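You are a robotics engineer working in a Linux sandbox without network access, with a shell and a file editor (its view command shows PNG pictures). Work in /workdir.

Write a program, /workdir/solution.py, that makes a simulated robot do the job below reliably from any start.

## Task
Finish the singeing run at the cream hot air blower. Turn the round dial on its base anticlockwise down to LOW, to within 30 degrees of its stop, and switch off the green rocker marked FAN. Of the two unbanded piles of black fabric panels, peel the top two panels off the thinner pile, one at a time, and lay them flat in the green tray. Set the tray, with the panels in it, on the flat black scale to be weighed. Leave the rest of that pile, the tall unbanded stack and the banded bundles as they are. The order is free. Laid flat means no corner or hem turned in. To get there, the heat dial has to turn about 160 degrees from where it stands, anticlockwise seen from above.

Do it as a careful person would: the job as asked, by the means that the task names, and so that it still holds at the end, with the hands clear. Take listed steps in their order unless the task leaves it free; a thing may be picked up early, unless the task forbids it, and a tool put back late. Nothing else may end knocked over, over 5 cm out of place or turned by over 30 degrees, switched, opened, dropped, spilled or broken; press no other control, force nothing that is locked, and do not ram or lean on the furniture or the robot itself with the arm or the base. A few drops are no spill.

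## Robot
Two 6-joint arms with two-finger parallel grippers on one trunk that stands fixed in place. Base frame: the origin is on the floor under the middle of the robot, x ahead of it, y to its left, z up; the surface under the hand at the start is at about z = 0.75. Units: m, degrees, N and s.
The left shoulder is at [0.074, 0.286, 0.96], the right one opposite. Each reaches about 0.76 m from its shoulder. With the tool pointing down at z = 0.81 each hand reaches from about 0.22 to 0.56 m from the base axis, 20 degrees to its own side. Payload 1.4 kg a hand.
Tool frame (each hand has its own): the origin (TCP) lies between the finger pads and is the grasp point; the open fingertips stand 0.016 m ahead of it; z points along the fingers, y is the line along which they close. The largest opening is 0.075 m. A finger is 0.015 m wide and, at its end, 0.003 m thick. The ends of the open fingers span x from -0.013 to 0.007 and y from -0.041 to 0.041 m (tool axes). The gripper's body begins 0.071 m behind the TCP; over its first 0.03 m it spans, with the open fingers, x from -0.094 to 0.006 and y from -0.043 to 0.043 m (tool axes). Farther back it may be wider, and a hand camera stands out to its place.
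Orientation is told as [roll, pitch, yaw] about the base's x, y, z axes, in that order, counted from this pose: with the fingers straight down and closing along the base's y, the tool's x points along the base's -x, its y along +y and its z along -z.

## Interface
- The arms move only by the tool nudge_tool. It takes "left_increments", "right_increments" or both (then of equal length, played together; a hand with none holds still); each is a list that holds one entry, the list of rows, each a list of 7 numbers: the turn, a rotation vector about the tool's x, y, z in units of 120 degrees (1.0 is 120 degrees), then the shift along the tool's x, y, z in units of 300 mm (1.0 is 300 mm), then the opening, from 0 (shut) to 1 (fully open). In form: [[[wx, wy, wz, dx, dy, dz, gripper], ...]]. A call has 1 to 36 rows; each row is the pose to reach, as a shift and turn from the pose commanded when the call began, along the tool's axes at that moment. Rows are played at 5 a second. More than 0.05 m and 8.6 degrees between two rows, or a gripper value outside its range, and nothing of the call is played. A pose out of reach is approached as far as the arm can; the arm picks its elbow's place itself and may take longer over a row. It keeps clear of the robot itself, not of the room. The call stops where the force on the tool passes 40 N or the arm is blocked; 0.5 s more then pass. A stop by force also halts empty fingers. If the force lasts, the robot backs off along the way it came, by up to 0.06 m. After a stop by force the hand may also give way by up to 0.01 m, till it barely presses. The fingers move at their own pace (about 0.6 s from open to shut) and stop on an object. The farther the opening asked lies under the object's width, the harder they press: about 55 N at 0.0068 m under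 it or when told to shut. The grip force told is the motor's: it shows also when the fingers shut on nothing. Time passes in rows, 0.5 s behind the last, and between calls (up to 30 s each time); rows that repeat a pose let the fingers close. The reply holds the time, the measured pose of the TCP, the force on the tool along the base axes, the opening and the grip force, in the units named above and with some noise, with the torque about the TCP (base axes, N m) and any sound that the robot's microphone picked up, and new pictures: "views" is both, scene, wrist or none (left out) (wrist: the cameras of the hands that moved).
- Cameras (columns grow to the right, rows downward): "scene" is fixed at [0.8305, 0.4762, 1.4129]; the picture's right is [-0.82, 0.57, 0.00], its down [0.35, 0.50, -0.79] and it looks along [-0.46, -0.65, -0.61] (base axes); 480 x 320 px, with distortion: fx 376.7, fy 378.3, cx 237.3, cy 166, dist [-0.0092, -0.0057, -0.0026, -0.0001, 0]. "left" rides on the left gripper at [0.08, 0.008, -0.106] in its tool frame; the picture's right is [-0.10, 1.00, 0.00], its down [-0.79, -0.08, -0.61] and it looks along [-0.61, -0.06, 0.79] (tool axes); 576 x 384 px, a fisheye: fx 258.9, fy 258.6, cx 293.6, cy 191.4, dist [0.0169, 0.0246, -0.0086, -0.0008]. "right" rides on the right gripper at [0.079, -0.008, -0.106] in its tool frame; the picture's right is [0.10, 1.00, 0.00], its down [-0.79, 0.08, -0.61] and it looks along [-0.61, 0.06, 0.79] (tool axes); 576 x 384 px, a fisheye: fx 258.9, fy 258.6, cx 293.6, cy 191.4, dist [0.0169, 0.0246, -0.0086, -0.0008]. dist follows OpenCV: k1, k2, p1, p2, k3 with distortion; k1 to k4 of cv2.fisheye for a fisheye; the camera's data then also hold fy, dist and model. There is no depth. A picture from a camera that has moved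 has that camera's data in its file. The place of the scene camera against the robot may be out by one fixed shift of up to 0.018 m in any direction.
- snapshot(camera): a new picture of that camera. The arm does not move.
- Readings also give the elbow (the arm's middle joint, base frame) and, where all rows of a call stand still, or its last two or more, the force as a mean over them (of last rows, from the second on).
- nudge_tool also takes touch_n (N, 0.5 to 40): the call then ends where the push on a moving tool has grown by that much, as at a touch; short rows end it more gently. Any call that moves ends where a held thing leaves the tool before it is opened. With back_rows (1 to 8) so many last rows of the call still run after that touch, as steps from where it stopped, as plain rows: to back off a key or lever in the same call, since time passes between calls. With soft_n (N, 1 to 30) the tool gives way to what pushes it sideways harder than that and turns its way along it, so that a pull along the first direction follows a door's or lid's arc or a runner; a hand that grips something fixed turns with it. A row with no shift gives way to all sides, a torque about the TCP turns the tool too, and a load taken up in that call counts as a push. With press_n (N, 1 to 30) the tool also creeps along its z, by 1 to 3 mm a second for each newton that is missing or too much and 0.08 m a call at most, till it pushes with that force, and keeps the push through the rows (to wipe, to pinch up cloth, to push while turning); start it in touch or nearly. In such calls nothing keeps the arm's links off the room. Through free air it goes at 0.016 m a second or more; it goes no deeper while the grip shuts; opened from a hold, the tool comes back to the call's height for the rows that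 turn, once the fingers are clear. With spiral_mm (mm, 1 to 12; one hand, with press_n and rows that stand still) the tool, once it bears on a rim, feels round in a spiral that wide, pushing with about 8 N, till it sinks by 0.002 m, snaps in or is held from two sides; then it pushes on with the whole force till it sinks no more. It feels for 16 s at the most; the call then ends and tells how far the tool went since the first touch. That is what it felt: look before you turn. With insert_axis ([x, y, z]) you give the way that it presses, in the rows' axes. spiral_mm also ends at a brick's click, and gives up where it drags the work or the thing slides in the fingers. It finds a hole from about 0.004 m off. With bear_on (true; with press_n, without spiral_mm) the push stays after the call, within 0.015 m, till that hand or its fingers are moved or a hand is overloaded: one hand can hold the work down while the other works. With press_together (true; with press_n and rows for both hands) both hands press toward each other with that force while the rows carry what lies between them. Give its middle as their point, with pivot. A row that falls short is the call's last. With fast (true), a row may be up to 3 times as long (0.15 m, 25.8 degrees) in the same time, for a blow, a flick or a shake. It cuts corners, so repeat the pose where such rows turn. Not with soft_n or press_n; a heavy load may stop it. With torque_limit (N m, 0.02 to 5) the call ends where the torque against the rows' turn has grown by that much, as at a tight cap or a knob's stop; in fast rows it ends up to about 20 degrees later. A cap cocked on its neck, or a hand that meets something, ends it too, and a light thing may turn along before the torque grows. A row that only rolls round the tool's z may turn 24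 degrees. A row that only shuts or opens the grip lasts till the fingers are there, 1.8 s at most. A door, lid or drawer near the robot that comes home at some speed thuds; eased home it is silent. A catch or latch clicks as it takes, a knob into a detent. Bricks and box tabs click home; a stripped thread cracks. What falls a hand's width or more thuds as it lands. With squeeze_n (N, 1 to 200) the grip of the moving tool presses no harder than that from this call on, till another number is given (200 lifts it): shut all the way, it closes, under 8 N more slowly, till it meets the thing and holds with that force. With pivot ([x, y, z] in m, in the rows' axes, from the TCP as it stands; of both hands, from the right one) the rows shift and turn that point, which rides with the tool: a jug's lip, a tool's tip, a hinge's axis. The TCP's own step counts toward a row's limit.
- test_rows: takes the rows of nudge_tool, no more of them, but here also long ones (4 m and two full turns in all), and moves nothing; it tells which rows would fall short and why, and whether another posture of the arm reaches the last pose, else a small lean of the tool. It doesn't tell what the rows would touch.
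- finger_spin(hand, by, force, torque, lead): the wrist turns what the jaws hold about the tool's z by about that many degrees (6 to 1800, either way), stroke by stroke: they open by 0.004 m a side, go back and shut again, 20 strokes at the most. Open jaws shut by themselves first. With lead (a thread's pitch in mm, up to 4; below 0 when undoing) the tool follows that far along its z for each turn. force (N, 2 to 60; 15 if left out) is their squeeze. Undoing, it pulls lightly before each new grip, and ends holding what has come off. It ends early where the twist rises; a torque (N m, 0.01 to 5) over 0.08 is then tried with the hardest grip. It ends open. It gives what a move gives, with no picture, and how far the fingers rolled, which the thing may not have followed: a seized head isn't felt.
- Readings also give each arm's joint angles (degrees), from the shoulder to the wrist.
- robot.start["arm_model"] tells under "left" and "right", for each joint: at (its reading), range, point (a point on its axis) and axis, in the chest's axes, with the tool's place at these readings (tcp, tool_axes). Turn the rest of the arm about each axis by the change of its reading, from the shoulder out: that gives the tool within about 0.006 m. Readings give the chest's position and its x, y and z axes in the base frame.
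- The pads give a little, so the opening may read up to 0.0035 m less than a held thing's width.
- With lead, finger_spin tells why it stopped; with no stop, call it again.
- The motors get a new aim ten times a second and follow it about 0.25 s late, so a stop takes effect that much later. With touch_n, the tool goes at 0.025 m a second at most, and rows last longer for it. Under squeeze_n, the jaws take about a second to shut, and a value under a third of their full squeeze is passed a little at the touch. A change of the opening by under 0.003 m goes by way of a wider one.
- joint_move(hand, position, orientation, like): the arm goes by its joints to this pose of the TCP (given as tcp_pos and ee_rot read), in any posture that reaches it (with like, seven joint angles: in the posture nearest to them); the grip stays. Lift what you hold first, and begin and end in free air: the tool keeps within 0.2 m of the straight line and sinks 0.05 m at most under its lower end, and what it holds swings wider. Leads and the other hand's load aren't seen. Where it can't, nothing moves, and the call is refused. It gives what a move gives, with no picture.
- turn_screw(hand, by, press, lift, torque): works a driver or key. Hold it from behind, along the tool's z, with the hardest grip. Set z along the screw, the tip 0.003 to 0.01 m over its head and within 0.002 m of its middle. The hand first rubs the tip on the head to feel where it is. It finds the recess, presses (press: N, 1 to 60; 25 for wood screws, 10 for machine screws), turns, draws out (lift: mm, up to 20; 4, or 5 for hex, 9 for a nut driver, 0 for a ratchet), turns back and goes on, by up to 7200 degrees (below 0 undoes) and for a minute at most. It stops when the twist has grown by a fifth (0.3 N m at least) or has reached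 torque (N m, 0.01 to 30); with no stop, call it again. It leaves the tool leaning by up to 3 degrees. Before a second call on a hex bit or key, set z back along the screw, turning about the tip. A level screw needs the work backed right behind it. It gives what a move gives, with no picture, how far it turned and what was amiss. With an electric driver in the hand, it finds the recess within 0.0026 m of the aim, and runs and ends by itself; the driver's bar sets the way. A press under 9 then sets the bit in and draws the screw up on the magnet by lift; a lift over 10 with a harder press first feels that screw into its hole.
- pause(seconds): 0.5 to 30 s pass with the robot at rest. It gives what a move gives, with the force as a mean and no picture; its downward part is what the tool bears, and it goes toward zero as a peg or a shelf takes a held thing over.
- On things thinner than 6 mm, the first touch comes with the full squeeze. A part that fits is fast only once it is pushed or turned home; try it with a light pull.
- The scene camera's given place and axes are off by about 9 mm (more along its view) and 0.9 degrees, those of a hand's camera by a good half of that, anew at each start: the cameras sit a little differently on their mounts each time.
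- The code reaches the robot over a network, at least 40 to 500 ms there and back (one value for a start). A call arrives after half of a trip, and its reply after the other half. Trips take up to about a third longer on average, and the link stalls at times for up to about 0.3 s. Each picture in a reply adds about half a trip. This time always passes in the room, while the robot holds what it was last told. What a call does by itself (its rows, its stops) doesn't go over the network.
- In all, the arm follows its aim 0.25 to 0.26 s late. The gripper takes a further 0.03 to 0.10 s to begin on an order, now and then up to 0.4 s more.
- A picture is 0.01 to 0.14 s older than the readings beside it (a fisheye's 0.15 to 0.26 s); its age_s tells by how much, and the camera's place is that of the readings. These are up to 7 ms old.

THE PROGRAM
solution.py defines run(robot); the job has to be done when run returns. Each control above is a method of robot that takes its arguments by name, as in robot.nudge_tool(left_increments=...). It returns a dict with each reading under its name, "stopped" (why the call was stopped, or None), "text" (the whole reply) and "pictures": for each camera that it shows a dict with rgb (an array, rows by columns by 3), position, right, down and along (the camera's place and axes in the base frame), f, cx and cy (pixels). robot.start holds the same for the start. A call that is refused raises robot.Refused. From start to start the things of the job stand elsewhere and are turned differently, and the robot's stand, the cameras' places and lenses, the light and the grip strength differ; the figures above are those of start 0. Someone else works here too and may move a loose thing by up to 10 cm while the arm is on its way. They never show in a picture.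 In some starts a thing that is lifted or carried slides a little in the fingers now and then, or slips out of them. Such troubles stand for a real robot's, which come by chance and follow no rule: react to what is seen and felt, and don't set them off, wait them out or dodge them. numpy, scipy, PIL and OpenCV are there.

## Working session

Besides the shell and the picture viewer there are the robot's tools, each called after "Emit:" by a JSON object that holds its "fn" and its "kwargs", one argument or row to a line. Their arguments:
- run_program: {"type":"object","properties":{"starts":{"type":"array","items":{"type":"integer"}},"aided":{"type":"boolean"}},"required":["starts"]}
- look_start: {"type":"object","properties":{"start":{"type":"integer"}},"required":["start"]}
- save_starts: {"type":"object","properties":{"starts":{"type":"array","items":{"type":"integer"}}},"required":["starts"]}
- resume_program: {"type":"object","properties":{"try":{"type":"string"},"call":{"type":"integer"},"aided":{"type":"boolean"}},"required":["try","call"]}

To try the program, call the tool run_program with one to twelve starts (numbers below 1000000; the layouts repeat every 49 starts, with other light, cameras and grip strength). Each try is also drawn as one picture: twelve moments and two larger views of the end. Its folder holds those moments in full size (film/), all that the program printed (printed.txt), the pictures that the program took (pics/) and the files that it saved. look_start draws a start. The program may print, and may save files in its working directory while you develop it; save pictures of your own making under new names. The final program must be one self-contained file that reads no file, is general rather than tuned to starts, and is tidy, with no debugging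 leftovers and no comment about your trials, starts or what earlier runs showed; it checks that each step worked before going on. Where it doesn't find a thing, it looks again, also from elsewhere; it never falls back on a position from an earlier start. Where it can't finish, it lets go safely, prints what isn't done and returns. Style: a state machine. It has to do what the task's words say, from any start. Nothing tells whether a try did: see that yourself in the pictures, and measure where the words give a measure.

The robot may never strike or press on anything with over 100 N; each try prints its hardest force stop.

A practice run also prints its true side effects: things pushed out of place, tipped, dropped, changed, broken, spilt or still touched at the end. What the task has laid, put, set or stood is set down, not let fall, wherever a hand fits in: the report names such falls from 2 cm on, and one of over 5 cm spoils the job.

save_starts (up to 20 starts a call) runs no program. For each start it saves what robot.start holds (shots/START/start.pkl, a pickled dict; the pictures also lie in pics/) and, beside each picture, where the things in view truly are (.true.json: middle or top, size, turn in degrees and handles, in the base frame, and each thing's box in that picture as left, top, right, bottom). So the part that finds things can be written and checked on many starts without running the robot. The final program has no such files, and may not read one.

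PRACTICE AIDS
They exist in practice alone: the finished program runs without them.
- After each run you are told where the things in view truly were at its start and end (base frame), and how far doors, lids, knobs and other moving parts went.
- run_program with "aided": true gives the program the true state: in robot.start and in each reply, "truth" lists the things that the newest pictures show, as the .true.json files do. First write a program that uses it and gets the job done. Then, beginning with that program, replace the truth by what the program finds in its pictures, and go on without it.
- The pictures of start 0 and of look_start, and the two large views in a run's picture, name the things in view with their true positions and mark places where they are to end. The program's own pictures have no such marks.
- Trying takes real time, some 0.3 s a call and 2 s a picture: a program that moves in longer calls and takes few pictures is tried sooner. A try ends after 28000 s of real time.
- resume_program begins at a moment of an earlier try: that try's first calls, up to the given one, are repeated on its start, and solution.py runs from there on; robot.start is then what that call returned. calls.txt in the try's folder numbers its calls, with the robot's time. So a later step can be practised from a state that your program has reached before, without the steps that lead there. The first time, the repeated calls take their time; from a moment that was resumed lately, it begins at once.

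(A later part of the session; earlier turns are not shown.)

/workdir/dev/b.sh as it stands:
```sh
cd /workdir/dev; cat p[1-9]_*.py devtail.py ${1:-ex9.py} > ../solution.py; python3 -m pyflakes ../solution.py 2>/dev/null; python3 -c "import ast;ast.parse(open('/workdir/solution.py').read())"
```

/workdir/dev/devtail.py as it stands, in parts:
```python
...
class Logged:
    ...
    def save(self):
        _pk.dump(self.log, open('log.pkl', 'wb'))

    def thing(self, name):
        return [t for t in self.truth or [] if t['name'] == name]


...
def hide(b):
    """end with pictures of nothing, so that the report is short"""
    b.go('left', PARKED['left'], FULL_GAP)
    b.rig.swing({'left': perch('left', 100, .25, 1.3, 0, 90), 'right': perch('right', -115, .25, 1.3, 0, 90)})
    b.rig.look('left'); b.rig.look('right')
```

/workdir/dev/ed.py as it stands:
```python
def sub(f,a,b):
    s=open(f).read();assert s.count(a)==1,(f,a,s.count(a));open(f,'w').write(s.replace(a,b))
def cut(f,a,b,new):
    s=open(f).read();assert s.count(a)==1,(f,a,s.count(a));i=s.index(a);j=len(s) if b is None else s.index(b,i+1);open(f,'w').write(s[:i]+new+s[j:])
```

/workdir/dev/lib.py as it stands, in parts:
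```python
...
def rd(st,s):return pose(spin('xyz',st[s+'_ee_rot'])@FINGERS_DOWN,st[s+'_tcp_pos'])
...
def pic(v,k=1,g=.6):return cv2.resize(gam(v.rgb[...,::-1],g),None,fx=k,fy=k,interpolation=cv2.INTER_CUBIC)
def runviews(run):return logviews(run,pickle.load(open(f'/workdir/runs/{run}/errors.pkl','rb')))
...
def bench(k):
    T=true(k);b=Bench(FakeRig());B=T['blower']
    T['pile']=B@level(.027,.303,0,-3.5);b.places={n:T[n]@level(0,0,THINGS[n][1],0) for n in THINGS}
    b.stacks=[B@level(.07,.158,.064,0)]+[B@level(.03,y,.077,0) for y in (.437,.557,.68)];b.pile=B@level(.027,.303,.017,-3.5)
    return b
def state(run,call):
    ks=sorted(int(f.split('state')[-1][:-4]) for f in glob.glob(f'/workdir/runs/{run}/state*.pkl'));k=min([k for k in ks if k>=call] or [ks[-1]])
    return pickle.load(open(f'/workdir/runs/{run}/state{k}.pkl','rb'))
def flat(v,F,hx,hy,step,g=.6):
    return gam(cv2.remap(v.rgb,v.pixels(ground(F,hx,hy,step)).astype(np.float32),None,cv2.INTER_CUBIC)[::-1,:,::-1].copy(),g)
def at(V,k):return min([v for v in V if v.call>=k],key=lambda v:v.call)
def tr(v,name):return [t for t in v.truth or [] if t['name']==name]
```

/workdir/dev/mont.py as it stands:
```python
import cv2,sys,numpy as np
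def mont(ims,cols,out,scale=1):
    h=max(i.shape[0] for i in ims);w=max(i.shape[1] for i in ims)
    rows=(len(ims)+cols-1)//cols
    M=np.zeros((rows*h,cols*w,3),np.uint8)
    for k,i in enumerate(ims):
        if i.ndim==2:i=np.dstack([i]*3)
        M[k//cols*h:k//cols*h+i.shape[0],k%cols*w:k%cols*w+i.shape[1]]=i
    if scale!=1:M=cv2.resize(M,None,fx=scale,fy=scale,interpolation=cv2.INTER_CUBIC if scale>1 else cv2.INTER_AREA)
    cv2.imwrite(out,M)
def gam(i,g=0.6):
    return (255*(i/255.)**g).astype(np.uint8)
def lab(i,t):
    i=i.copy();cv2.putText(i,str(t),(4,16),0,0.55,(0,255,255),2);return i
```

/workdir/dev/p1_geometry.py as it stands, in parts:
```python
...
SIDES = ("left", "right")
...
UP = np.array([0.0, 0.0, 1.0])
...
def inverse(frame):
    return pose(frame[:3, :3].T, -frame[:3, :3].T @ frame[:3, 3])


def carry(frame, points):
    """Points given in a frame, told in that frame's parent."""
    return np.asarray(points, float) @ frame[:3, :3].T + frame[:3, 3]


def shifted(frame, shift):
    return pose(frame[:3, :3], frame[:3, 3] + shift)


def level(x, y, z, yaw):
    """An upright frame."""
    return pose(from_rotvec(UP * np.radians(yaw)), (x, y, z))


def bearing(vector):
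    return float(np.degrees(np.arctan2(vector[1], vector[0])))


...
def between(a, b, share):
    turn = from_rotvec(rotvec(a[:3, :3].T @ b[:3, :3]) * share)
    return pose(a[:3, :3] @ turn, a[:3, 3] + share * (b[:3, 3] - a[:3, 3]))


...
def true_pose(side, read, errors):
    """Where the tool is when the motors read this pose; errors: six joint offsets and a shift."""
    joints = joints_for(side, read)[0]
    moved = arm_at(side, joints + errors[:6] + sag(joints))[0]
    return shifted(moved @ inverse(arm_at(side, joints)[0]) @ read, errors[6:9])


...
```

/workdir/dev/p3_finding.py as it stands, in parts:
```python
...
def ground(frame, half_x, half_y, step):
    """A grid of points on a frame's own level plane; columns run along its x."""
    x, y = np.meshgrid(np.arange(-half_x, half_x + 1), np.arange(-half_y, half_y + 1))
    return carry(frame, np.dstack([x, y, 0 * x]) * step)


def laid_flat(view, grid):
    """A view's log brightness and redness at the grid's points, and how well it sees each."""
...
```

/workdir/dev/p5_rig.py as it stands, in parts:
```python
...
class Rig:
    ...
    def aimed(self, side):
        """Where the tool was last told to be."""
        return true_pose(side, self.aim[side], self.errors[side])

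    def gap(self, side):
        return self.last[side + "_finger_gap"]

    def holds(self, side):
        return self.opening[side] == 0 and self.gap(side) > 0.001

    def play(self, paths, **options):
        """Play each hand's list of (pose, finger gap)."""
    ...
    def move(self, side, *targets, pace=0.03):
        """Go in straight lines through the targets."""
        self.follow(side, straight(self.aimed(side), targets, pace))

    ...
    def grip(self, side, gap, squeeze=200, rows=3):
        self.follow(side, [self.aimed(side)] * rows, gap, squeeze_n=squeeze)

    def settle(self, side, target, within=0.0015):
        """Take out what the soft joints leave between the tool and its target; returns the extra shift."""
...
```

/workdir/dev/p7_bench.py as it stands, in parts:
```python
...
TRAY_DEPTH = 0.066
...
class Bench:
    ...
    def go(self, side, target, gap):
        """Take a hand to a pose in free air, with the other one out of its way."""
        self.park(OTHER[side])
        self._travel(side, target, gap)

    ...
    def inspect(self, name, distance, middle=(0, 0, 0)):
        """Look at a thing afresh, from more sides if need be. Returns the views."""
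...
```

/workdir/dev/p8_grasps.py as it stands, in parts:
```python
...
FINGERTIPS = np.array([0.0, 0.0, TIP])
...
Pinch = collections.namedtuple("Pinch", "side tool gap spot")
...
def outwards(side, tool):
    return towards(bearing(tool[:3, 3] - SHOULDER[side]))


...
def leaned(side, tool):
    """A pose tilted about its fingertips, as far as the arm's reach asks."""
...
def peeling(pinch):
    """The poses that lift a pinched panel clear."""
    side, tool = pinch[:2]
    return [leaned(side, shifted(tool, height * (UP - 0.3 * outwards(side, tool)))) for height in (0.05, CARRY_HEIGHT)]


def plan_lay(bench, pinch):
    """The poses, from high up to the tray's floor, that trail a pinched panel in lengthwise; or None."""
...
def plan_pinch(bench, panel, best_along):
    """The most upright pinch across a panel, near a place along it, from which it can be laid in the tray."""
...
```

View /workdir/view/a.png

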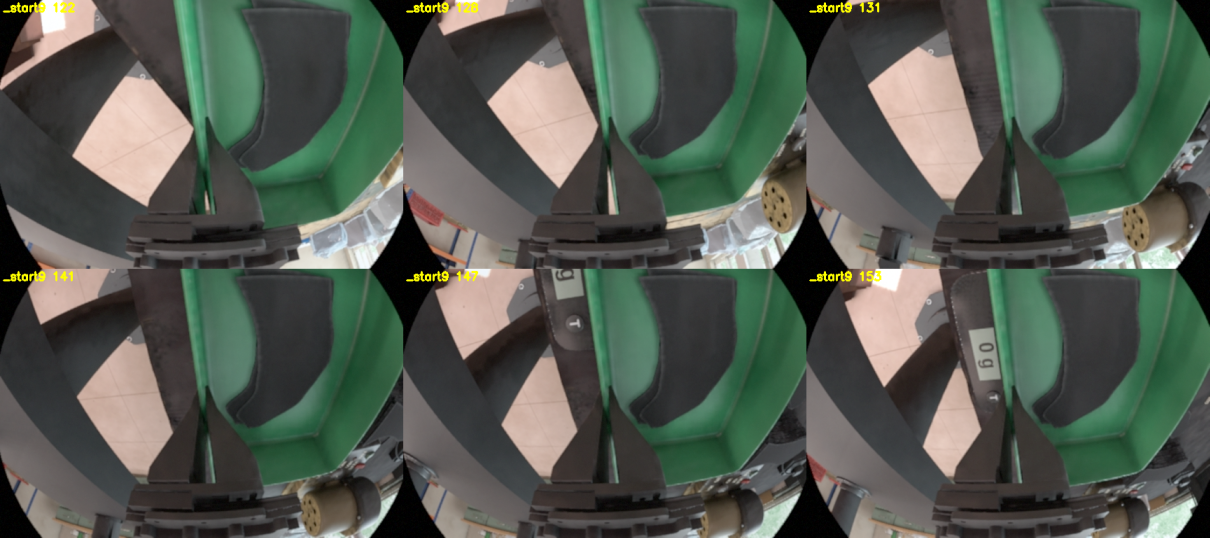

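```bash
cd /workdir/dev; cat >> p3_finding.py <<'E'


def sinking(first, later, floor):
    """How far a held tray's floor has sunk away from the hand between two of that hand's views."""
    _, pattern, sight = laid_flat(first, ground(floor, 58, 36, 0.002))
    floor = later.camera @ inverse(first.camera) @ floor

    def likeness(drop):
        redness = laid_flat(later, ground(shifted(floor, -drop * UP), 63, 41, 0.002))[1]
        return cv2.matchTemplate(redness, pattern, cv2.TM_CCOEFF_NORMED, mask=np.uint8(sight > 0)).max()

    return max(np.arange(0, 0.046, 0.002), key=likeness)
E
cat > t27.py <<'E'
from lib import *
for run in ('019_start9','015_start9','019_start15','019_start30','016_start27','016_start32'):
    V=runviews(run);M=pickle.load(open(f'/workdir/runs/{run}/marks.pkl','rb'))
    a,b=[(a,b) for (a,n),(b,_) in zip(M,M[1:]) if n=='carry_tray'][-1];P=state(run,a-1)[1]['tray']
    W=[v for v in V if a<=v.call<b and v.state[v.side+'_finger_gap']<.01];t=time.time()
    print(run,[round(sinking(W[0],v,P@level(0,0,-TRAY_DEPTH,0))*1000) for v in W[1:]],'%.1fs'%(time.time()-t))
E
python3 t27.py; python3 calls.py 019_start30 l 92 160 p
```

```text
019_start9 [20, 24, 24, 24, 24, 24, 24, 24, 24] 0.8s
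015_start9 [0] 0.1s
019_start15 [4, 4, 4, 4, 4, 4] 0.5s
019_start30 [8, 8, 8, 8, 8, 6] 0.5s
016_start27 [0, 0, 0, 0, 0, 0, 0] 0.7s
016_start32 [0, 0, 0, 0, 0, 0, 0] 0.7s
93 167s n7 [387.7 493.8 800.2] l7 s0.4 [ 5  2 -1] g56.6/0 [422 495 767]^767 [425 498 765]^765  
94 168s n3 [390.5 496.  780.7] l9 s0.2 [2 0 2] g56.6/0 [422 495 767]^767 [425 498 765]^765  
95 169s n1 [388.9 495.6 775.4] l9 s0.2 [1 0 2] g56.6/0 [422 495 767]^767 [425 498 765]^765  
96 171s n5 [389.1 496.1 763.6] l9 s-0.1 [ 2  2 16] g56.6/0 [422 495 767]^770 [425 497 765]^768  
97 174s n2 [392.2 496.7 763.8] l10 s-0.5 [-1 -1 16] g7.1/31 [421 495 770]^783 [425 498 765]^767  
98 176s n4 [396.7 495.6 772.8] l10 s-1.4 [0 0 1] g3.3/22 [423 493 773]^790 [425 498 765]^766  
99 177s n1 [396.8 495.6 772.9] l10 s-1.4 [ 0 -1  1] g3.3/22 [423 493 773]^790 [425 498 765]^766  
100 180s n14 [339.1 463.2 946.6] l7 s-0.2 [ 2  2 -1] g3.2/22 [356 470 931]^962 [424 498 765]^765  
101 183s n10 [389.4 202.5 950.4] l10 s0.0 [-4  1 -2] g3.2/22 [408 192 935]^967 [424 498 765]^765  
106 190s n11 [360.4 216.3 804.6] l10 s0.2 [ 0 -1  1] g3.2/22 [380 202 792]^821 [424 498 765]^765  
107 191s n1 [358.9 216.3 801.9] l11 s0.2 [1 1 2] g3.2/23 [379 202 789]^819 [424 498 765]^765  
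108 192s n6 [362.6 214.2 763.7] l11 s0.1 [0 0 4] g3.2/22 [378 193 762]^781 [424 498 765]^765  
109 194s n2 [358.8 215.4 759.3] l10 s0.2 [-1  1  2] g45.1/0 [424 498 765]^765 [425 496 764]^764  
110 196s n7 [389.7 203.6 857.5] l10 s0.1 [-6  3 -1] g45.1/0 [424 498 765]^765 [378 185 756]^762  
111 200s n15 [363.4 153.2 932.3] l-15 s0.1 [-3  3  0] g75.1/0 [424 498 765]^765 [378 185 756]^762  
114 209s n32 [387.8 544.7 848.1] l-14 s-0.3 [-1 -2  0] g75.1/0 [424 498 765]^765 [425 496 764]^764  
117 215s n15 [390.8 492.4 804.4] l8 s-0.3 [-5 -2  0] g56.8/0 [424 498 765]^765 [425 496 764]^764  
118 216s n3 [395.5 494.5 780.4] l9 s-0.4 [-1  1  3] g56.8/0 [424 498 765]^765 [425 496 764]^764  
119 217s n1 [395.1 494.7 775. ] l9 s-0.4 [0 0 3] g56.8/0 [424 498 765]^765 [425 496 764]^764  
120 219s n5 [395.3 494.6 762.1] l9 s-0.6 [ 2  3 15] g57.2/1 [424 498 765]^767 [425 496 763]^765  
121 222s n2 [394.7 497.5 762.5] l10 s-0.0 [ 0  0 13] g13.7/23 [420 501 768]^779 [425 497 764]^774  
122 223s n4 [392.5 496.5 769.3] l9 s0.3 [ 0 -1 -1] g13.7/22 [418 501 771]^785 [423 497 766]^779  
123 224s n1 [392.6 496.4 769.2] l9 s0.3 [-2 -1  0] g13.7/22 [418 501 771]^785 [423 497 766]^779  
124 225s n3 [393.1 495.5 770.8] l9 s0.2 [-1  0  0] g11.4/51 [418 500 772]^787 [423 496 767]^781  
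125 227s n3 [393.1 495.5 770.8] l9 s0.2 [-1  0  1] g13.0/27 [418 500 772]^787 [423 496 767]^781  
126 228s n1 [393.2 495.4 770.5] l9 s0.3 [-5 -3  2] g13.0/27 [418 500 772]^787 [423 496 767]^781  
127 229s n1 [393.2 495.4 770.6] l9 s0.2 [-4 -2  2] g57.5/0 [420 500 766]^769 [425 494 764]^766  
128 230s n2 [389.  492.9 796.1] l7 s0.6 [-2 -2 -3] g57.5/0 [420 500 766]^769 [425 494 764]^766  
129 234s n15 [390.2 547.  846. ] l-15 s-0.5 [-4 -6  0] g74.6/0 [420 500 766]^769 [425 494 764]^766  
132 239s n15 [377.3 474.8 804.7] l8 s-0.2 [-4 -2  0] g52.5/0 [420 500 766]^769 [425 494 764]^766  
133 241s n3 [382.2 477.5 779. ] l8 s-0.4 [-2 -1  2] g52.5/0 [420 500 766]^769 [425 494 764]^766  
134 242s n1 [381.  477.1 775.1] l9 s-0.4 [0 1 2] g52.5/0 [420 500 766]^769 [425 494 764]^766  
135 243s n4 [381.3 477.3 762.9] l9 s-0.5 [ 1  1 12] g52.5/0 [420 500 765]^768 [425 494 763]^766  
136 246s n2 [382.4 477.9 762.9] l9 s-0.6 [ 0  0 10] g12.1/20 [418 498 768]^781 [423 495 764]^774  
137 248s n4 [381.7 477.  768.9] l9 s-0.3 [ 4  2 -1] g5.9/25 [414 499 775]^790 [422 494 765]^779  
138 249s n1 [381.4 476.9 768.9] l9 s-0.3 [ 2  1 -2] g5.9/24 [414 499 775]^791 [421 494 765]^779  
139 250s n1 [381.4 477.1 768.6] l9 s-0.2 [-2 -1  1] g5.9/24 [414 499 775]^791 [421 494 765]^779  
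140 251s n1 [380.9 477.  768.8] l8 s-0.2 [-3 -1  0] g52.9/0 [418 499 766]^770 [424 493 764]^768  
141 252s n2 [377.8 475.6 796.9] l7 s0.1 [ 0  0 -2] g52.9/0 [418 499 766]^770 [424 493 764]^768  
142 254s n5 [427.8 536.1 854.7] l-5 s0.1 [-6 -6 -2] g74.9/0 [418 499 766]^770 [424 493 764]^768  
145 257s n4 [401.7 508.6 799.7] l7 s-0.2 [ 4  2 -1] g61.3/0 [418 499 766]^770 [424 493 764]^768  
146 259s n3 [402.7 509.5 780.2] l9 s-0.4 [-1  1  2] g61.3/0 [418 499 766]^770 [424 493 764]^768  
147 260s n1 [400.9 508.  774.7] l9 s-0.4 [2 1 4] g61.3/0 [418 499 766]^770 [424 493 764]^768  
148 261s n4 [400.6 507.5 762.5] l9 s-0.5 [ 2  1 11] g61.3/0 [418 499 766]^770 [425 493 763]^768  
149 264s n2 [403.8 509.1 763. ] l10 s-0.8 [-2  0  8] g12.6/22 [416 503 770]^784 [420 498 765]^777  
150 266s n4 [401.3 507.6 766.6] l9 s-0.4 [ 1  0 -1] g12.4/24 [414 502 772]^786 [419 498 766]^779  
151 267s n1 [401.3 507.6 766.7] l9 s-0.4 [ 0  0 -2] g12.4/23 [414 502 772]^786 [419 498 766]^779  
152 269s n3 [400.6 507.6 768.6] l8 s-0.3 [1 1 1] g10.1/50 [414 502 773]^789 [418 498 767]^781  
153 270s n3 [400.5 507.5 768.6] l8 s-0.2 [ 1  0 -1] g10.3/28 [413 503 774]^792 [418 498 767]^781  
154 271s n1 [400.3 508.4 768.5] l8 s-0.1 [-5 -3  2] g10.3/28 [413 503 774]^792 [418 498 767]^781  
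155 272s n1 [400.2 508.4 768.2] l8 s-0.2 [-4 -2  1] g60.8/0 [415 500 766]^770 [421 495 764]^768  
156 274s n2 [396.2 505.3 795.1] l7 s0.3 [-3 -1 -2] g60.8/0 [415 500 766]^770 [421 495 764]^768  
157 276s n8 [440.  508.5 853.2] l-4 s0.3 [-4 -2  0] g74.8/0 [415 500 766]^770 [421 495 764]^768  
```

```bash
cd /workdir/dev; cat > pinches.py <<'E'
from lib import *
for run in sorted(os.path.basename(r) for a in sys.argv[1:] for r in glob.glob('/workdir/runs/'+a)):
    try:L=pickle.load(open(f'/workdir/runs/{run}/log.pkl','rb'));E=pickle.load(open(f'/workdir/runs/{run}/errors.pkl','rb'))
    except Exception:continue
    o=[]
    for k,(n,kw,r) in enumerate(L[:-3]):
        for s in SIDES:
            if n=='nudge_tool' and s+'_increments' in kw and kw[s+'_increments'][0][-1][6]==0 and L[k-1][2].get(s+'_finger_gap',0)>.02 and 'squeeze_n' in kw:
                p=L[k-1][2];T=true_pose(s,rd(p,s),E[s]);tip=carry(T,FINGERTIPS)
                P=sorted([t for t in L[k-2][2].get('truth') or [] if t['name']=='black quarter panel' and np.linalg.norm(t['centre']-tip)<.07],key=lambda t:-t['centre'][2])
                if not P or tip[2]>.772:continue
                g=[L[k+i][2].get(s+'_finger_gap',1) for i in range(6)];g=g[:([i for i,x in enumerate(g) if x>.025]+[6])[0]] or [1]
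                o.append(f"z{P[0]['centre'][2]*1000-760:.0f} l{np.degrees(np.arcsin(-T[2,0])):.0f} s{np.degrees(np.arcsin(T[2,1])):.0f} w{p[s+'_finger_gap']*1000:.0f} F{L[k-2][2][s+'_force'][2]:.0f}>{p[s+'_force'][2]:.0f}>{r[s+'_force'][2]:.0f} d{(tip[2]-P[0]['centre'][2])*1000:.0f} g{g[0]*1000:.0f}>{g[-1]*1000:.1f}")
    if o:print(run,' | '.join(o[:int(os.environ.get('N',7))]))
E
python3 pinches.py '00[7-9]*' '01*'
```

```text
010_start1 z7 l32 s-1 w50 F-0>7>5 d-1 g4>3.3 | z7 l34 s1 w50 F2>5>5 d1 g0>0.1 | z6 l23 s0 w60 F-1>3>3 d-11 g7>5.2 | z6 l36 s0 w60 F-0>4>3 d1 g0>0.1 | z6 l38 s0 w60 F-0>5>4 d1 g0>0.0 | z5 l37 s0 w60 F0>8>7 d-1 g10>6.0 | z4 l40 s0 w60 F1>5>3 d2 g15>11.5
010_start10 z7 l21 s0 w50 F0>6>4 d1 g0>0.1 | z7 l19 s0 w60 F1>4>2 d-0 g0>0.0 | z8 l27 s-0 w60 F-1>6>5 d-2 g15>13.9 | z7 l25 s0 w50 F-0>8>7 d-2 g3>3.3 | z7 l25 s-1 w50 F0>4>2 d-0 g3>2.8 | z7 l19 s-1 w60 F2>13>11 d-3 g9>8.5
010_start13 z9 l27 s-0 w60 F-1>9>8 d-4 g6>5.3 | z9 l25 s-1 w60 F-0>7>6 d-3 g12>5.6 | z9 l25 s-1 w50 F0>7>5 d-3 g5>4.5 | z9 l23 s-1 w50 F0>3>3 d-2 g3>3.3 | z9 l23 s-1 w50 F-0>10>9 d-4 g3>2.8 | z10 l28 s-1 w60 F-1>6>4 d-7 g1000>1000.0 | z15 l36 s-1 w60 F1>4>6 d-9 g5>5.0
015_start2 z7 l29 s-2 w59 F2>8>6 d-4 g3>3.2 | z5 l28 s-1 w59 F0>8>7 d-3 g13>12.7 | z6 l26 s-1 w60 F0>6>5 d-4 g12>12.2 | z6 l27 s-1 w59 F-1>3>5 d-3 g12>12.1 | z6 l19 s-1 w59 F2>5>3 d-4 g5>5.4 | z6 l19 s-1 w59 F0>6>3 d-5 g5>4.9 | z6 l17 s-1 w59 F-0>3>4 d-4 g6>5.1
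015_start9 z7 l25 s-0 w60 F1>10>6 d-3 g3>2.9 | z5 l26 s-1 w58 F2>10>7 d-2 g13>13.1 | z6 l26 s-1 w59 F2>8>7 d-3 g13>12.7 | z6 l25 s-1 w59 F-0>4>3 d-2 g13>13.0 | z6 l26 s-1 w59 F1>5>5 d-3 g12>12.5 | z6 l25 s-1 w59 F-0>4>4 d-3 g13>12.9 | z6 l25 s-1 w58 F1>5>3 d-3 g12>12.2
016_start27 z7 l33 s-1 w61 F2>10>8 d-4 g6>5.2 | z8 l31 s-1 w58 F2>7>6 d-4 g10>5.3 | z8 l39 s-1 w66 F0>4>3 d-3 g13>3.2 | z6 l38 s-1 w66 F2>4>3 d-2 g12>3.3
016_start32 z7 l36 s-1 w58 F1>8>6 d-3 g3>3.1 | z5 l42 s-1 w63 F2>6>6 d-2 g10>3.1
019_start15 z7 l9 s1 w57 F1>9>8 d-4 g3>3.3 | z5 l9 s0 w57 F1>7>6 d-3 g3>3.0
019_start30 z7 l9 s-0 w57 F2>16>16 d-3 g7>3.2 | z5 l9 s-1 w57 F3>15>13 d-3 g14>13.0 | z6 l9 s-0 w52 F2>12>10 d-3 g12>5.9 | z6 l9 s-0 w61 F4>11>8 d-3 g13>10.3 | z6 l9 s-0 w58 F2>11>10 d-3 g12>5.7 | z6 l9 s-1 w52 F2>12>10 d-3 g11>5.8 | z6 l9 s-0 w61 F2>10>10 d-4 g13>12.7
019_start9 z7 l24 s-1 w57 F1>10>7 d-4 g11>3.5 | z5 l24 s-1 w59 F1>6>5 d-2 g3>2.9
```

```bash
cd /workdir/dev; grep -l "open(" ex*.py | xargs grep -n "load(" | cut -c1-200; ls -la ../runs/009_start4 ../runs/008_start4 | head -20; cut -c1-170 ../runs/009_start4/printed.txt | head -30
```

```text
ex8.py:3:    g.errors = _pk.load(open('/workdir/runs/012_start0/errors.pkl', 'rb')); _pk.dump(g.errors, open('errors.pkl', 'wb'))
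../runs/008_start4:
total 1544
drwxr-xr-x  4 agent agent    4096 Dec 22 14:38 .
drwxr-xr-x 37 agent agent    4096 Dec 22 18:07 ..
-rw-r--r--  1 agent agent    1902 Jan  1  1970 calls.txt
drwxr-xr-x  2 agent agent    4096 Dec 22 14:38 film
-rw-r--r--  1 agent agent 1525697 Jan  1  1970 film.png
drwxr-xr-x  2 agent agent    4096 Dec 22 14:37 pics
-rw-r--r--  1 agent agent    5342 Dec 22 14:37 printed.txt
-rw-r--r--  1 agent agent   24362 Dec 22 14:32 solution.py

../runs/009_start4:
total 12804
drwxr-xr-x  4 agent agent     4096 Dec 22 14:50 .
drwxr-xr-x 37 agent agent     4096 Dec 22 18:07 ..
-rw-r--r--  1 agent agent     2119 Jan  1  1970 calls.txt
drwxr-xr-x  2 agent agent     4096 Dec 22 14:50 film
-rw-r--r--  1 agent agent  1666109 Jan  1  1970 film.png
-rw-r--r--  1 agent agent 11385927 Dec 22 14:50 log.pkl
drwxr-xr-x  2 agent agent     4096 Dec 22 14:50 pics
--- 0.4959189395172023
press t=59.1 p=[0.5894 0.0569 0.7781] err=[ 1.8 -3.3 21.1] F=[1.3, -2.2, 7.9] gap=0.0498 g=0.0 dq [-0.3 -1.8 -1.1  2.1 -0.3 -0.5]  
shut t=65.4 p=[0.596  0.0532 0.7776] err=[ 8.4 -7.1 20.6] F=[-6.2, 3.1, 5.8] gap=0.0 g=0.9 dq [-0.2 -1.7 -0.5 -0.5  0.2 -0.4]  
lift t=68.8 p=[0.5449 0.0616 0.9186] err=[ -0.3   1.8 -15.8] F=[0.9, 0.4, -3.0] gap=0.0 g=0.1 dq [ 0.2  1.7  0.1 -0.   0.3  0.2]  
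      [0.595, 0.055, 0.767] top 0.767 open 1.0 cz [0.767, 0.767, 0.767, 0.767]
      [0.603, 0.051, 0.765] top 0.765 open 1.0 cz [0.765, 0.765, 0.765, 0.765]
(array([-0.8268,  0.8464,  1.4393,  0.7183,  1.8926,  1.158 ]), np.float64(0.4262489747129277))
over t=73.4 p=[ 0.3513 -0.0684  0.9341] err=[ 2.2  1.  -1. ] F=[-7.7, 8.6, -3.7] gap=0.0 g=0.0 dq [ 0.3  0.3 -0.3  0.   0.  -0.6]  
      [0.595, 0.055, 0.767] top 0.767 open 1.0 cz [0.767, 0.767, 0.767, 0.767]
down t=79.2 p=[ 0.3606 -0.0489  0.7752] err=[ 0.9 -2.2  3.1] F=[-0.9, -0.8, 1.6] gap=0.0 g=0.1 dq [-0.1  0.1 -1.   0.7 -0.1 -0.7]  
      [0.595, 0.055, 0.767] top 0.767 open 1.0 cz [0.767, 0.767, 0.767, 0.767]
      [0.603, 0.051, 0.765] top 0.765 open 1.0 cz [0.765, 0.765, 0.765, 0.765]
      [0.602, 0.049, 0.764] top 0.764 open 1.0 cz [0.763, 0.763, 0.764, 0.764]
      [0.6, 0.049, 0.762] top 0.762 open 1.0 cz [0.762, 0.762, 0.762, 0.762]
      [0.602, 0.05, 0.76] top 0.76 open 1.0 cz [0.76, 0.76, 0.76, 0.76]
      [0.601, 0.05, 0.758] top 0.758 open 1.0 cz [0.758, 0.758, 0.758, 0.758]
      [0.603, 0.05, 0.756] top 0.756 open 1.0 cz [0.756, 0.756, 0.756, 0.756]
      [0.603, 0.05, 0.755] top 0.755 open 1.0 cz [0.754, 0.755, 0.754, 0.755]
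      [0.601, 0.049, 0.751] top 0.751 open 1.0 cz [0.751, 0.751, 0.751, 0.751]
--- 0.4935699476925367
press t=93.9 p=[0.5685 0.0584 0.7784] err=[ 2.  -1.9 19.1] F=[-9.7, 3.2, 7.3] gap=0.0448 g=0.1 dq [-0.1 -1.5 -1.2  2.1 -0.2 -0.4]  
shut t=100.3 p=[0.575  0.0556 0.7779] err=[ 8.5 -4.7 18.6] F=[0.7, 1.2, 5.7] gap=0.0029 g=7.0 dq [-0.1 -1.4 -0.9 -0.  -0.2 -0.4]  
lift t=103.7 p=[0.5253 0.0618 0.9194] err=[  1.1   1.2 -15.4] F=[8.5, -3.8, -0.3] gap=0.0032 g=6.2 dq [ 0.3  1.7  0.2 -0.5  0.3  0.1]  
      [0.538, 0.064, 0.886] top 0.929 open 0.88 cz [0.929, 0.885, 0.839, 0.848]
      [0.603, 0.051, 0.765] top 0.765 open 1.0 cz [0.765, 0.765, 0.765, 0.765]
(array([-0.8151,  0.8463,  1.4329,  0.7636,  1.8136,  1.18  ]), np.float64(0.4271754710832734))
over t=108.1 p=[ 0.3599 -0.0499  0.9343] err=[ 2.   0.8 -1.1] F=[-0.9, 1.6, -1.4] gap=0.0015 g=57.7 dq [ 0.3  0.1  0.  -0.3  0.  -0.8]  
      [0.369, -0.06, 0.795] top 0.847 open 0.91 cz [0.847, 0.794, 0.757, 0.76]
down t=114.0 p=[ 0.3692 -0.031   0.7769] err=[ 0.7 -3.   2.5] F=[-1.0, 0.0, 1.8] gap=0.0015 g=58.1 dq [-0.2  0.2 -1.1  0.6 -0.2 -1.1]  
      [0.603, 0.051, 0.765] top 0.765 open 1.0 cz [0.765, 0.765, 0.765, 0.765]
```

```bash
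cd /workdir/dev; python3 - <<'E'
from lib import *
V=runviews('019_start30');ims=[]
for k in (92,116,131,144,200,316):
    v=at(V,k);P=state('019_start30',k+3)[1]['pile'];ims.append(lab(flat(v,P,110,80,.001,.5),str(v.call)))
v=at(V,103);print(v.side);ims.append(cv2.resize(pic(v),(221,161)))
mont(ims,4,'/workdir/view/a.png',1.6)
print(tr(at(V,116),'black quarter panel')[0])
E
```

```text
left
{'name': 'black quarter panel', 'centre': [0.378, 0.185, 0.756], 'corners': [[0.44, 0.186, 0.755], [0.314, 0.252, 0.755], [0.283, 0.174, 0.755], [0.444, 0.118, 0.755]], 'top_z': 0.762, 'own_corners': [[0.314, 0.252, 0.755], [0.283, 0.174, 0.755], [0.444, 0.118, 0.755], [0.44, 0.186, 0.755]], 'lies_open': 1.0}
```

View /workdir/view/a.png

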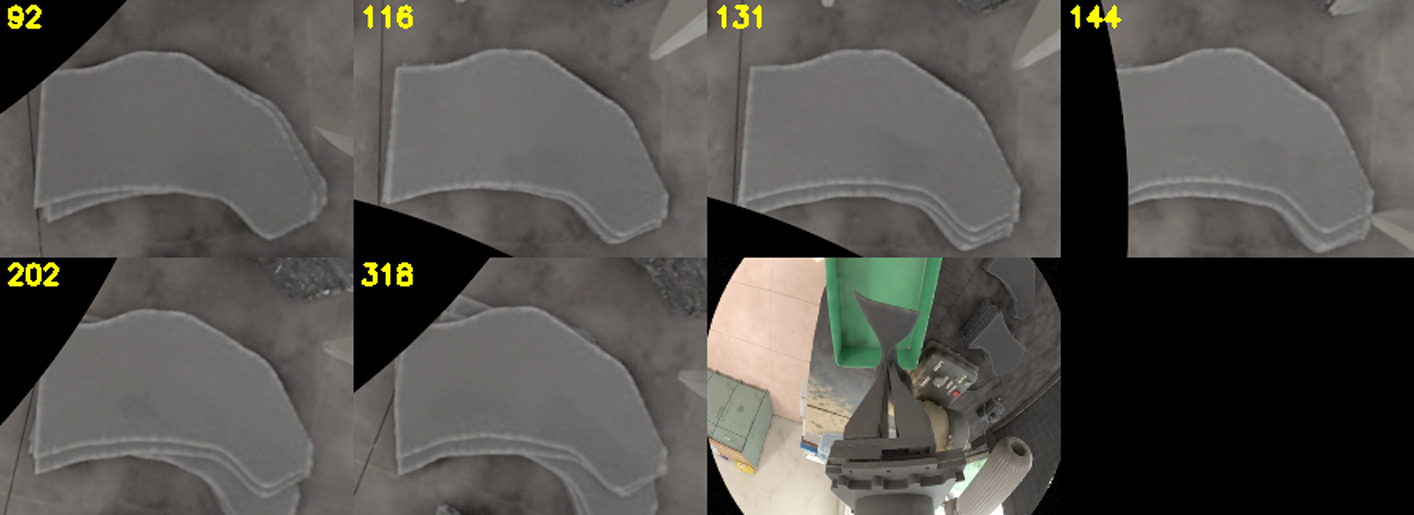

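```bash
cd /workdir/dev; cat >> devtail.py <<'E'


def resumed(robot, run, call, cls=None):
    r = Logged(robot); r.marks = []; _sys.stdout = open('out.txt', 'w', buffering=1)
    if 'left_tcp_pos' not in r.start:
        r.start = [e[2] for e in _pk.load(open(f'/workdir/runs/{run}/log.pkl', 'rb'))[:call + 1] if 'left_tcp_pos' in e[2]][-1]; r.log[0] = ('start', {}, r.start)
    j = (cls or Job)(r)
    E, P, S, V, pinch, aim, op = _pk.load(open(f'/workdir/runs/{run}/state{call}.pkl', 'rb'))
    j.rig.errors, j.bench.places, j.bench.stacks, j.rig.aim, j.rig.opening = E, P, S, aim, op
    j.laid = V['laid']; j.pinch = pinch and Pinch(*pinch); _pk.dump(E, open('errors.pkl', 'wb'))
    return r, j
E
cat > ex11.py <<'E'
def trial(r, j, w, depth, along=-0.025, squeeze=25, steps=1, ease=None):
    rig, b = j.rig, j.bench
    P = sorted([t for t in r.thing('black quarter panel') if np.linalg.norm(t['centre'] - b.places['pile'][:3, 3]) < .05], key=lambda t: -t['centre'][2])
    if len(P) < 2: return
    C = np.array(P[0]['own_corners']); yaw = bearing(C[2] - C[0]) - bearing((165, -91))
    F = level(*C[0][:2], P[0]['centre'][2], yaw) @ level(.081, -.038, 0, 0)
    side, tool, _, _ = j.pinch = plan_pinch(b, F, along); gap = w / 1000
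    near = shifted(tool, 0.012 * UP)
    b.go(side, leaned(side, shifted(tool, 0.04 * UP)), gap)
    rig.move(side, near, pace=0.012)
    extra = rig.settle(side, near)
    give = (0.2 + 0.4 * tool[:3, 2] @ outwards(side, tool)) * outwards(side, tool)
    touch = shifted(tool, extra)
    rig.move(side, touch, shifted(touch, -depth / 1000 * (UP + give)), pace=0.008)
    def tops(): return [round(1000 * (t['top_z'] - F[2, 3])) for t in sorted([t for t in r.thing('black quarter panel') if np.linalg.norm(t['centre'] - F[:3, 3]) < .06], key=lambda t: -t['top_z'])[:2]]
    o = f"z{F[2,3]*1000-760:.0f} w{w} d{depth} a{along} q{squeeze} n{steps} e{ease} l{np.degrees(np.arcsin(-tool[2,0])):.0f} F{rig.last[side + '_force'][2]:.0f} at{(carry(inverse(F), carry(rig.tool(side), FINGERTIPS)) * 1000).round()}"
    if ease is not None:
        A, B = rig.aimed(side), shifted(touch, -ease / 1000 * (UP + give))
        rig.play({side: [(between(A, B, min(1, 1.5 * k / steps)), gap * (1 - k / steps)) for k in range(1, steps + 1)]}, squeeze_n=squeeze)
    elif steps > 1: rig.play({side: [(rig.aimed(side), gap * (1 - k / steps)) for k in range(1, steps + 1)]}, squeeze_n=squeeze)
    else: rig.grip(side, 0, squeeze=squeeze, rows=2)
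    o += f" g{rig.gap(side)*1000:.1f} {tops()}"
    rig.move(side, touch, shifted(near, extra), pace=0.012)
    if rig.gap(side) > 0.007:
        rig.grip(side, 0); rig.grip(side, 0, squeeze=25)
    o += f" > g{rig.gap(side)*1000:.1f} {tops()}"
    if rig.holds(side):
        rig.move(side, *peeling(j.pinch), pace=0.025)
        o += f" left {[t['centre'] for t in sorted([t for t in r.thing('black quarter panel') if np.linalg.norm(t['centre'] - F[:3, 3]) < .1], key=lambda t: -t['top_z'])[:1]]}"
        T = plan_lay(b, j.pinch); b.go(side, T[0], 0); rig.move(side, T[2]); rig.grip(side, .045, rows=1); rig.move(side, T[1])
    else: rig.move(side, leaned(side, shifted(tool, 0.04 * UP)))
    print(o, '|')
def run(robot):
    r, j = resumed(robot, RUN, CALL)
    try:
        j.bench.inspect('pile', .22)
        for t in TRIALS: trial(r, j, *t)
        hide(j.bench)
    finally: r.save()
E
(cat ex11.py; echo "RUN,CALL='019_start30',113; TRIALS=[(40,14),(32,14),(24,14),(46,14),(40,14),(32,14),(40,22),(32,8),(40,8)]") > exx.py; bash b.sh exx.py; sed -n 112,115p ../runs/019_start30/calls.txt
```

```text
112 200.9 s pause
113 201.1 s snapshot
114 209.2 s nudge_tool
115 210.3 s pause
```

Emit:
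{"fn": "resume_program", "kwargs": {
  "try": "019_start30",
  "call": 113,
  "aided": true
}}

```text
start 30: the program ran to its end; ended at 242 s after 20 calls; force stops 0; side effects: none; picture: runs/020_start30/film.png
truly, at the start (base frame, m): heat dial middle [0.607, 0.267, 0.797], turned to 60.0 degrees (shut -110.0, open 110.0); black quarter panel middle [0.422, 0.495, 0.767], its own corners [[0.328, 0.477, 0.767], [0.378, 0.409, 0.767], [0.515, 0.516, 0.767], [0.455, 0.548, 0.767]], 100% lying open; done tray top [0.378, 0.194, 0.754], turned -24.0 degrees; black quarter panel middle [0.425, 0.498, 0.765], its own corners [[0.333, 0.47, 0.765], [0.39, 0.407, 0.765], [0.515, 0.527, 0.765], [0.452, 0.553, 0.765]], 100% lying open; green tray middle [0.378, 0.194, 0.785], turned -24.0 degrees; kitchen scale pan top [0.168, 0.451, 0.768], turned -45.0 degrees; fan switch middle [0.657, 0.351, 0.788], turned to 12.0 degrees (shut -12.0, open 12.0); kitchen scale middle [0.156, 0.438, 0.759], turned -45.0 degrees; black quarter panel middle [0.424, 0.495, 0.758], its own corners [[0.331, 0.471, 0.758], [0.385, 0.407, 0.758], [0.515, 0.52, 0.758], [0.454, 0.55, 0.758]], 100% lying open; black quarter panel middle [0.425, 0.495, 0.751], its own corners [[0.331, 0.473, 0.751], [0.384, 0.407, 0.751], [0.517, 0.518, 0.751], [0.456, 0.548, 0.751]], 100% lying open; black quarter panel middle [0.425, 0.5, 0.753], its own corners [[0.332, 0.474, 0.753], [0.387, 0.411, 0.753], [0.515, 0.527, 0.753], [0.453, 0.555, 0.753]], 100% lying open; banded black bundle middle [0.32, 0.599, 0.788], turned -45.0 degrees; black collar panel middle [0.55, 0.433, 0.814], its own corners [[0.451, 0.414, 0.813], [0.51, 0.341, 0.813], [0.628, 0.431, 0.814], [0.569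, 0.505, 0.814]], 100% lying open; black collar panel middle [0.551, 0.435, 0.812], its own corners [[0.454, 0.409, 0.812], [0.518, 0.34, 0.812], [0.629, 0.438, 0.812], [0.564, 0.508, 0.812]], 100% lying open; black collar panel middle [0.55, 0.434, 0.81], its own corners [[0.453, 0.408, 0.81], [0.516, 0.339, 0.81], [0.628, 0.436, 0.81], [0.564, 0.506, 0.81]], 100% lying open; black collar panel middle [0.55, 0.435, 0.808], its own corners [[0.452, 0.415, 0.808], [0.51, 0.342, 0.808], [0.628, 0.432, 0.808], [0.569, 0.506, 0.808]], 100% lying open
truly, at the end (base frame, m): heat dial middle [0.607, 0.267, 0.797], turned to 60.0 degrees (shut -110.0, open 110.0); black quarter panel middle [0.378, 0.185, 0.755], its own corners [[0.313, 0.252, 0.755], [0.283, 0.174, 0.755], [0.444, 0.118, 0.755], [0.44, 0.186, 0.755]], 100% lying open; done tray top [0.378, 0.194, 0.754], turned -24.0 degrees; black quarter panel middle [0.383, 0.196, 0.758], its own corners [[0.302, 0.245, 0.757], [0.294, 0.164, 0.756], [0.464, 0.148, 0.756], [0.442, 0.213, 0.756]], 100% lying open; green tray middle [0.378, 0.194, 0.785], turned -24.0 degrees; kitchen scale pan top [0.168, 0.451, 0.768], turned -45.0 degrees; fan switch middle [0.657, 0.351, 0.788], turned to 12.0 degrees (shut -12.0, open 12.0)
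truly, parts that move: heat dial turns from -110 (shut) to 110 (open) degrees: 60 at the start, 60 to 60 on the way, 60 at the end; fan switch turns from -12 (shut) to 12 (open) degrees: 12 at the start, 12 to 12 on the way, 12 at the end; blower head turns from -12 (shut) to 20 (open) degrees: 0.1 at the start, 0.1 to 0.1 on the way, 0.1 at the end; kitchen scale tare button slides from 0 (shut) to 2 (open) mm: -0 at the start, -0 to -0 on the way, -0 at the end
```

```bash
cd /workdir/dev; cat $(ls -d ../runs/* | tail -1)/out.txt | cut -c1-300
```

```text
z5 w40 d14 a-0.025 q25 n1 eNone l8 F10 at[-24.   6.  -2.] g2.9 [10, -1] > g2.9 [14, -1] left [[0.425, 0.495, 0.763]] |
```

```bash
cd /workdir/dev; python3 - <<'E'
from ed import *
sub('ex11.py',"    rig, b = j.rig, j.bench\n","    rig, b = j.rig, j.bench\n    s = j.pinch.side; b.go(s, shifted(peeling(j.pinch)[-1], -.04 * outwards(s, j.pinch.tool)), .075); r.snapshot(camera=s)\n")
sub('ex11.py',"len(P) < 2","len(P) < 1")
sub('ex11.py',"        j.bench.inspect('pile', .22)\n","")
E
(cat ex11.py; echo "RUN,CALL='019_start30',113; TRIALS=[(32,14),(24,14),(46,14),(40,24),(32,24),(40,8),(32,8),(36,14,-.045),(36,14,-.005)]") > exx.py; bash b.sh exx.py
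```

```text
(no output)
```

Emit:
{"fn": "resume_program", "kwargs": {
  "try": "019_start30",
  "call": 113,
  "aided": true
}}

```text
start 30: the program crashed; ended at 221 s after 9 calls; force stops 0; side effects: none; picture: runs/021_start30/film.png
truly, at the start (base frame, m): heat dial middle [0.607, 0.267, 0.797], turned to 60.0 degrees (shut -110.0, open 110.0); black quarter panel middle [0.422, 0.495, 0.767], its own corners [[0.328, 0.477, 0.767], [0.378, 0.409, 0.767], [0.515, 0.516, 0.767], [0.455, 0.548, 0.767]], 100% lying open; done tray top [0.378, 0.194, 0.754], turned -24.0 degrees; black quarter panel middle [0.425, 0.498, 0.765], its own corners [[0.333, 0.47, 0.765], [0.39, 0.407, 0.765], [0.515, 0.527, 0.765], [0.452, 0.553, 0.765]], 100% lying open; green tray middle [0.378, 0.194, 0.785], turned -24.0 degrees; kitchen scale pan top [0.168, 0.451, 0.768], turned -45.0 degrees; fan switch middle [0.657, 0.351, 0.788], turned to 12.0 degrees (shut -12.0, open 12.0); kitchen scale middle [0.156, 0.438, 0.759], turned -45.0 degrees; black quarter panel middle [0.424, 0.495, 0.758], its own corners [[0.331, 0.471, 0.758], [0.385, 0.407, 0.758], [0.515, 0.52, 0.758], [0.454, 0.55, 0.758]], 100% lying open; black quarter panel middle [0.425, 0.495, 0.751], its own corners [[0.331, 0.473, 0.751], [0.384, 0.407, 0.751], [0.517, 0.518, 0.751], [0.456, 0.548, 0.751]], 100% lying open; black quarter panel middle [0.425, 0.5, 0.753], its own corners [[0.332, 0.474, 0.753], [0.387, 0.411, 0.753], [0.515, 0.527, 0.753], [0.453, 0.555, 0.753]], 100% lying open; banded black bundle middle [0.32, 0.599, 0.788], turned -45.0 degrees; black collar panel middle [0.55, 0.433, 0.814], its own corners [[0.451, 0.414, 0.813], [0.51, 0.341, 0.813],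 [0.628, 0.431, 0.814], [0.569, 0.505, 0.814]], 100% lying open; black collar panel middle [0.551, 0.435, 0.812], its own corners [[0.454, 0.409, 0.812], [0.518, 0.34, 0.812], [0.629, 0.438, 0.812], [0.564, 0.508, 0.812]], 100% lying open; black collar panel middle [0.55, 0.434, 0.81], its own corners [[0.453, 0.408, 0.81], [0.516, 0.339, 0.81], [0.628, 0.436, 0.81], [0.564, 0.506, 0.81]], 100% lying open; black collar panel middle [0.55, 0.435, 0.808], its own corners [[0.452, 0.415, 0.808], [0.51, 0.342, 0.808], [0.628, 0.432, 0.808], [0.569, 0.506, 0.808]], 100% lying open
truly, at the end (base frame, m): heat dial middle [0.607, 0.267, 0.797], turned to 60.0 degrees (shut -110.0, open 110.0); black quarter panel middle [0.378, 0.185, 0.756], its own corners [[0.314, 0.252, 0.755], [0.283, 0.174, 0.755], [0.444, 0.118, 0.755], [0.44, 0.186, 0.755]], 100% lying open; done tray top [0.378, 0.194, 0.754], turned -24.0 degrees; black quarter panel middle [0.423, 0.497, 0.765], its own corners [[0.332, 0.47, 0.765], [0.388, 0.408, 0.765], [0.513, 0.526, 0.765], [0.451, 0.553, 0.765]], 100% lying open; green tray middle [0.378, 0.194, 0.785], turned -24.0 degrees; kitchen scale pan top [0.168, 0.451, 0.768], turned -45.0 degrees; fan switch middle [0.657, 0.351, 0.788], turned to 12.0 degrees (shut -12.0, open 12.0); black quarter panel middle [0.424, 0.495, 0.762], its own corners [[0.332, 0.47, 0.762], [0.386, 0.406, 0.762], [0.515, 0.521, 0.762], [0.453, 0.549, 0.762]], 100% lying open; black quarter panel middle [0.425, 0.496, 0.764], its own corners [[0.333, 0.472, 0.764], [0.386, 0.407, 0.763], [0.517, 0.521, 0.764], [0.455, 0.55, 0.764]], 100% lying open; black quarter panel middle [0.424, 0.495, 0.758], its own corners [[0.331, 0.471, 0.758], [0.385, 0.407, 0.758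], [0.515, 0.52, 0.758], [0.454, 0.549, 0.758]], 100% lying open; black quarter panel middle [0.425, 0.496, 0.76], its own corners [[0.332, 0.475, 0.76], [0.384, 0.409, 0.76], [0.517, 0.519, 0.76], [0.457, 0.549, 0.76]], 100% lying open; black quarter panel middle [0.424, 0.5, 0.753], its own corners [[0.332, 0.474, 0.753], [0.387, 0.41, 0.753], [0.515, 0.527, 0.753], [0.453, 0.554, 0.753]], 100% lying open; black quarter panel middle [0.425, 0.495, 0.751], its own corners [[0.331, 0.473, 0.751], [0.383, 0.407, 0.751], [0.517, 0.518, 0.751], [0.456, 0.548, 0.751]], 100% lying open; banded black bundle middle [0.32, 0.599, 0.788], turned -45.0 degrees; black collar panel middle [0.546, 0.435, 0.765], its own corners [[0.448, 0.413, 0.765], [0.509, 0.341, 0.765], [0.624, 0.435, 0.765], [0.562, 0.508, 0.765]], 100% lying open; black collar panel middle [0.548, 0.433, 0.772], its own corners [[0.45, 0.41, 0.772], [0.512, 0.339, 0.772], [0.626, 0.434, 0.772], [0.564, 0.506, 0.772]], 100% lying open
truly, parts that move: heat dial turns from -110 (shut) to 110 (open) degrees: 60 at the start, 60 to 60 on the way, 60 at the end; fan switch turns from -12 (shut) to 12 (open) degrees: 12 at the start, 12 to 12 on the way, 12 at the end
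Traceback (most recent call last):
  File "solution.py", line 1522, in run
    for t in TRIALS: trial(r, j, *t)
                     ~~~~~^^^^^^^^^^
  File "solution.py", line 1509, in trial
    rig.move(side, touch, shifted(near, extra), pace=0.012)
    ~~~~~~~~^^^^^^^^^^^^^^^^^^^^^^^^^^^^^^^^^^^^^^^^^^^^^^^
  File "solution.py", line 784, in move
    self.follow(side, straight(self.aimed(side), targets, pace))
    ~~~~~~~~~~~^^^^^^^^^^^^^^^^^^^^^^^^^^^^^^^^^^^^^^^^^^^^^^^^^
  File "solution.py", line 780, in follow
    self.play({side: [(tool, self.opening[side] if gap is None else gap) for tool in tools]}, **options)
    ~~~~~~~~~^^^^^^^^^^^^^^^^^^^^^^^^^^^^^^^^^^^^^^^^^^^^^^^^^^^^^^^^^^^^^^^^^^^^^^^^^^^^^^^^^^^^^^^^^^^
  File "solution.py", line 769, in play
    raise Stuck(stopped or "a pose was out of reach")
<run_path>.Stuck: stopped in row 4 (left hand): the held thing left the tool; the commanded pose is now the measured one
```

```bash
cd /workdir/dev; cat $(ls -d ../runs/* | tail -1)/out.txt | cut -c1-300; (cat ex11.py; echo "RUN,CALL='016_start27',52; TRIALS=[(40,26),(40,26),(32,26),(36,18),(36,36),(44,22),(28,30),(36,26,-.045),(36,26,-.005)]") | sed 's/    s = j.pinch.side;/    j.pinch = j.pinch or plan_pinch(b, b.places["pile"], -.025); s = j.pinch.side;/' > exx.py; bash b.sh exx.py
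```

```text
      # 8 {'stopped': 'stopped in row 4 (left hand): the held thing left the tool; the commanded pose is now the measured one'}
```

Emit:
{"fn": "resume_program", "kwargs": {
  "try": "016_start27",
  "call": 52,
  "aided": true
}}

```text
start 27: the program ran to its end; ended at 264 s after 125 calls; force stops 0; side effects: none; picture: runs/022_start27/film.png
truly, at the start (base frame, m): heat dial middle [0.618, -0.24, 0.797], turned to 60.0 degrees (shut -110.0, open 110.0); black quarter panel middle [0.649, 0.052, 0.767], its own corners [[0.569, 0.105, 0.767], [0.557, 0.022, 0.767], [0.728, 0.001, 0.767], [0.709, 0.066, 0.767]], 100% lying open; done tray top [0.386, -0.148, 0.754], turned -88.0 degrees; black quarter panel middle [0.652, 0.051, 0.765], its own corners [[0.568, 0.096, 0.765], [0.564, 0.012, 0.765], [0.737, 0.008, 0.765], [0.711, 0.071, 0.765]], 100% lying open; green tray middle [0.386, -0.148, 0.785], turned -88.0 degrees; kitchen scale pan top [0.438, 0.2, 0.768], turned -90.0 degrees; fan switch middle [0.712, -0.216, 0.788], turned to 12.0 degrees (shut -12.0, open 12.0); kitchen scale tare button middle [0.334, 0.145, 0.769], slid to -0.0 (shut 0.0, open 0.002); kitchen scale middle [0.42, 0.2, 0.759], turned -90.0 degrees
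truly, at the end (base frame, m): heat dial middle [0.618, -0.24, 0.797], turned to 60.0 degrees (shut -110.0, open 110.0); black quarter panel middle [0.653, 0.056, 0.767], its own corners [[0.568, 0.098, 0.767], [0.567, 0.014, 0.767], [0.738, 0.015, 0.767], [0.711, 0.077, 0.767]], 100% lying open; done tray top [0.386, -0.148, 0.754], turned -88.0 degrees; black quarter panel middle [0.654, 0.051, 0.765], its own corners [[0.571, 0.098, 0.765], [0.566, 0.014, 0.765], [0.738, 0.007, 0.765], [0.713, 0.07, 0.765]], 100% lying open; green tray middle [0.386, -0.148, 0.785], turned -88.0 degrees; kitchen scale pan top [0.438, 0.2, 0.768], turned -90.0 degrees; fan switch middle [0.712, -0.216, 0.788], turned to 12.0 degrees (shut -12.0, open 12.0)
truly, parts that move: heat dial turns from -110 (shut) to 110 (open) degrees: 60 at the start, 60 to 60 on the way, 60 at the end; fan switch turns from -12 (shut) to 12 (open) degrees: 12 at the start, 12 to 12 on the way, 12 at the end; kitchen scale tare button slides from 0 (shut) to 2 (open) mm: -0 at the start, -0 to -0 on the way, -0 at the end; blower head turns from -12 (shut) to 20 (open) degrees: 0.1 at the start, 0.1 to 0.1 on the way, 0.1 at the end
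```

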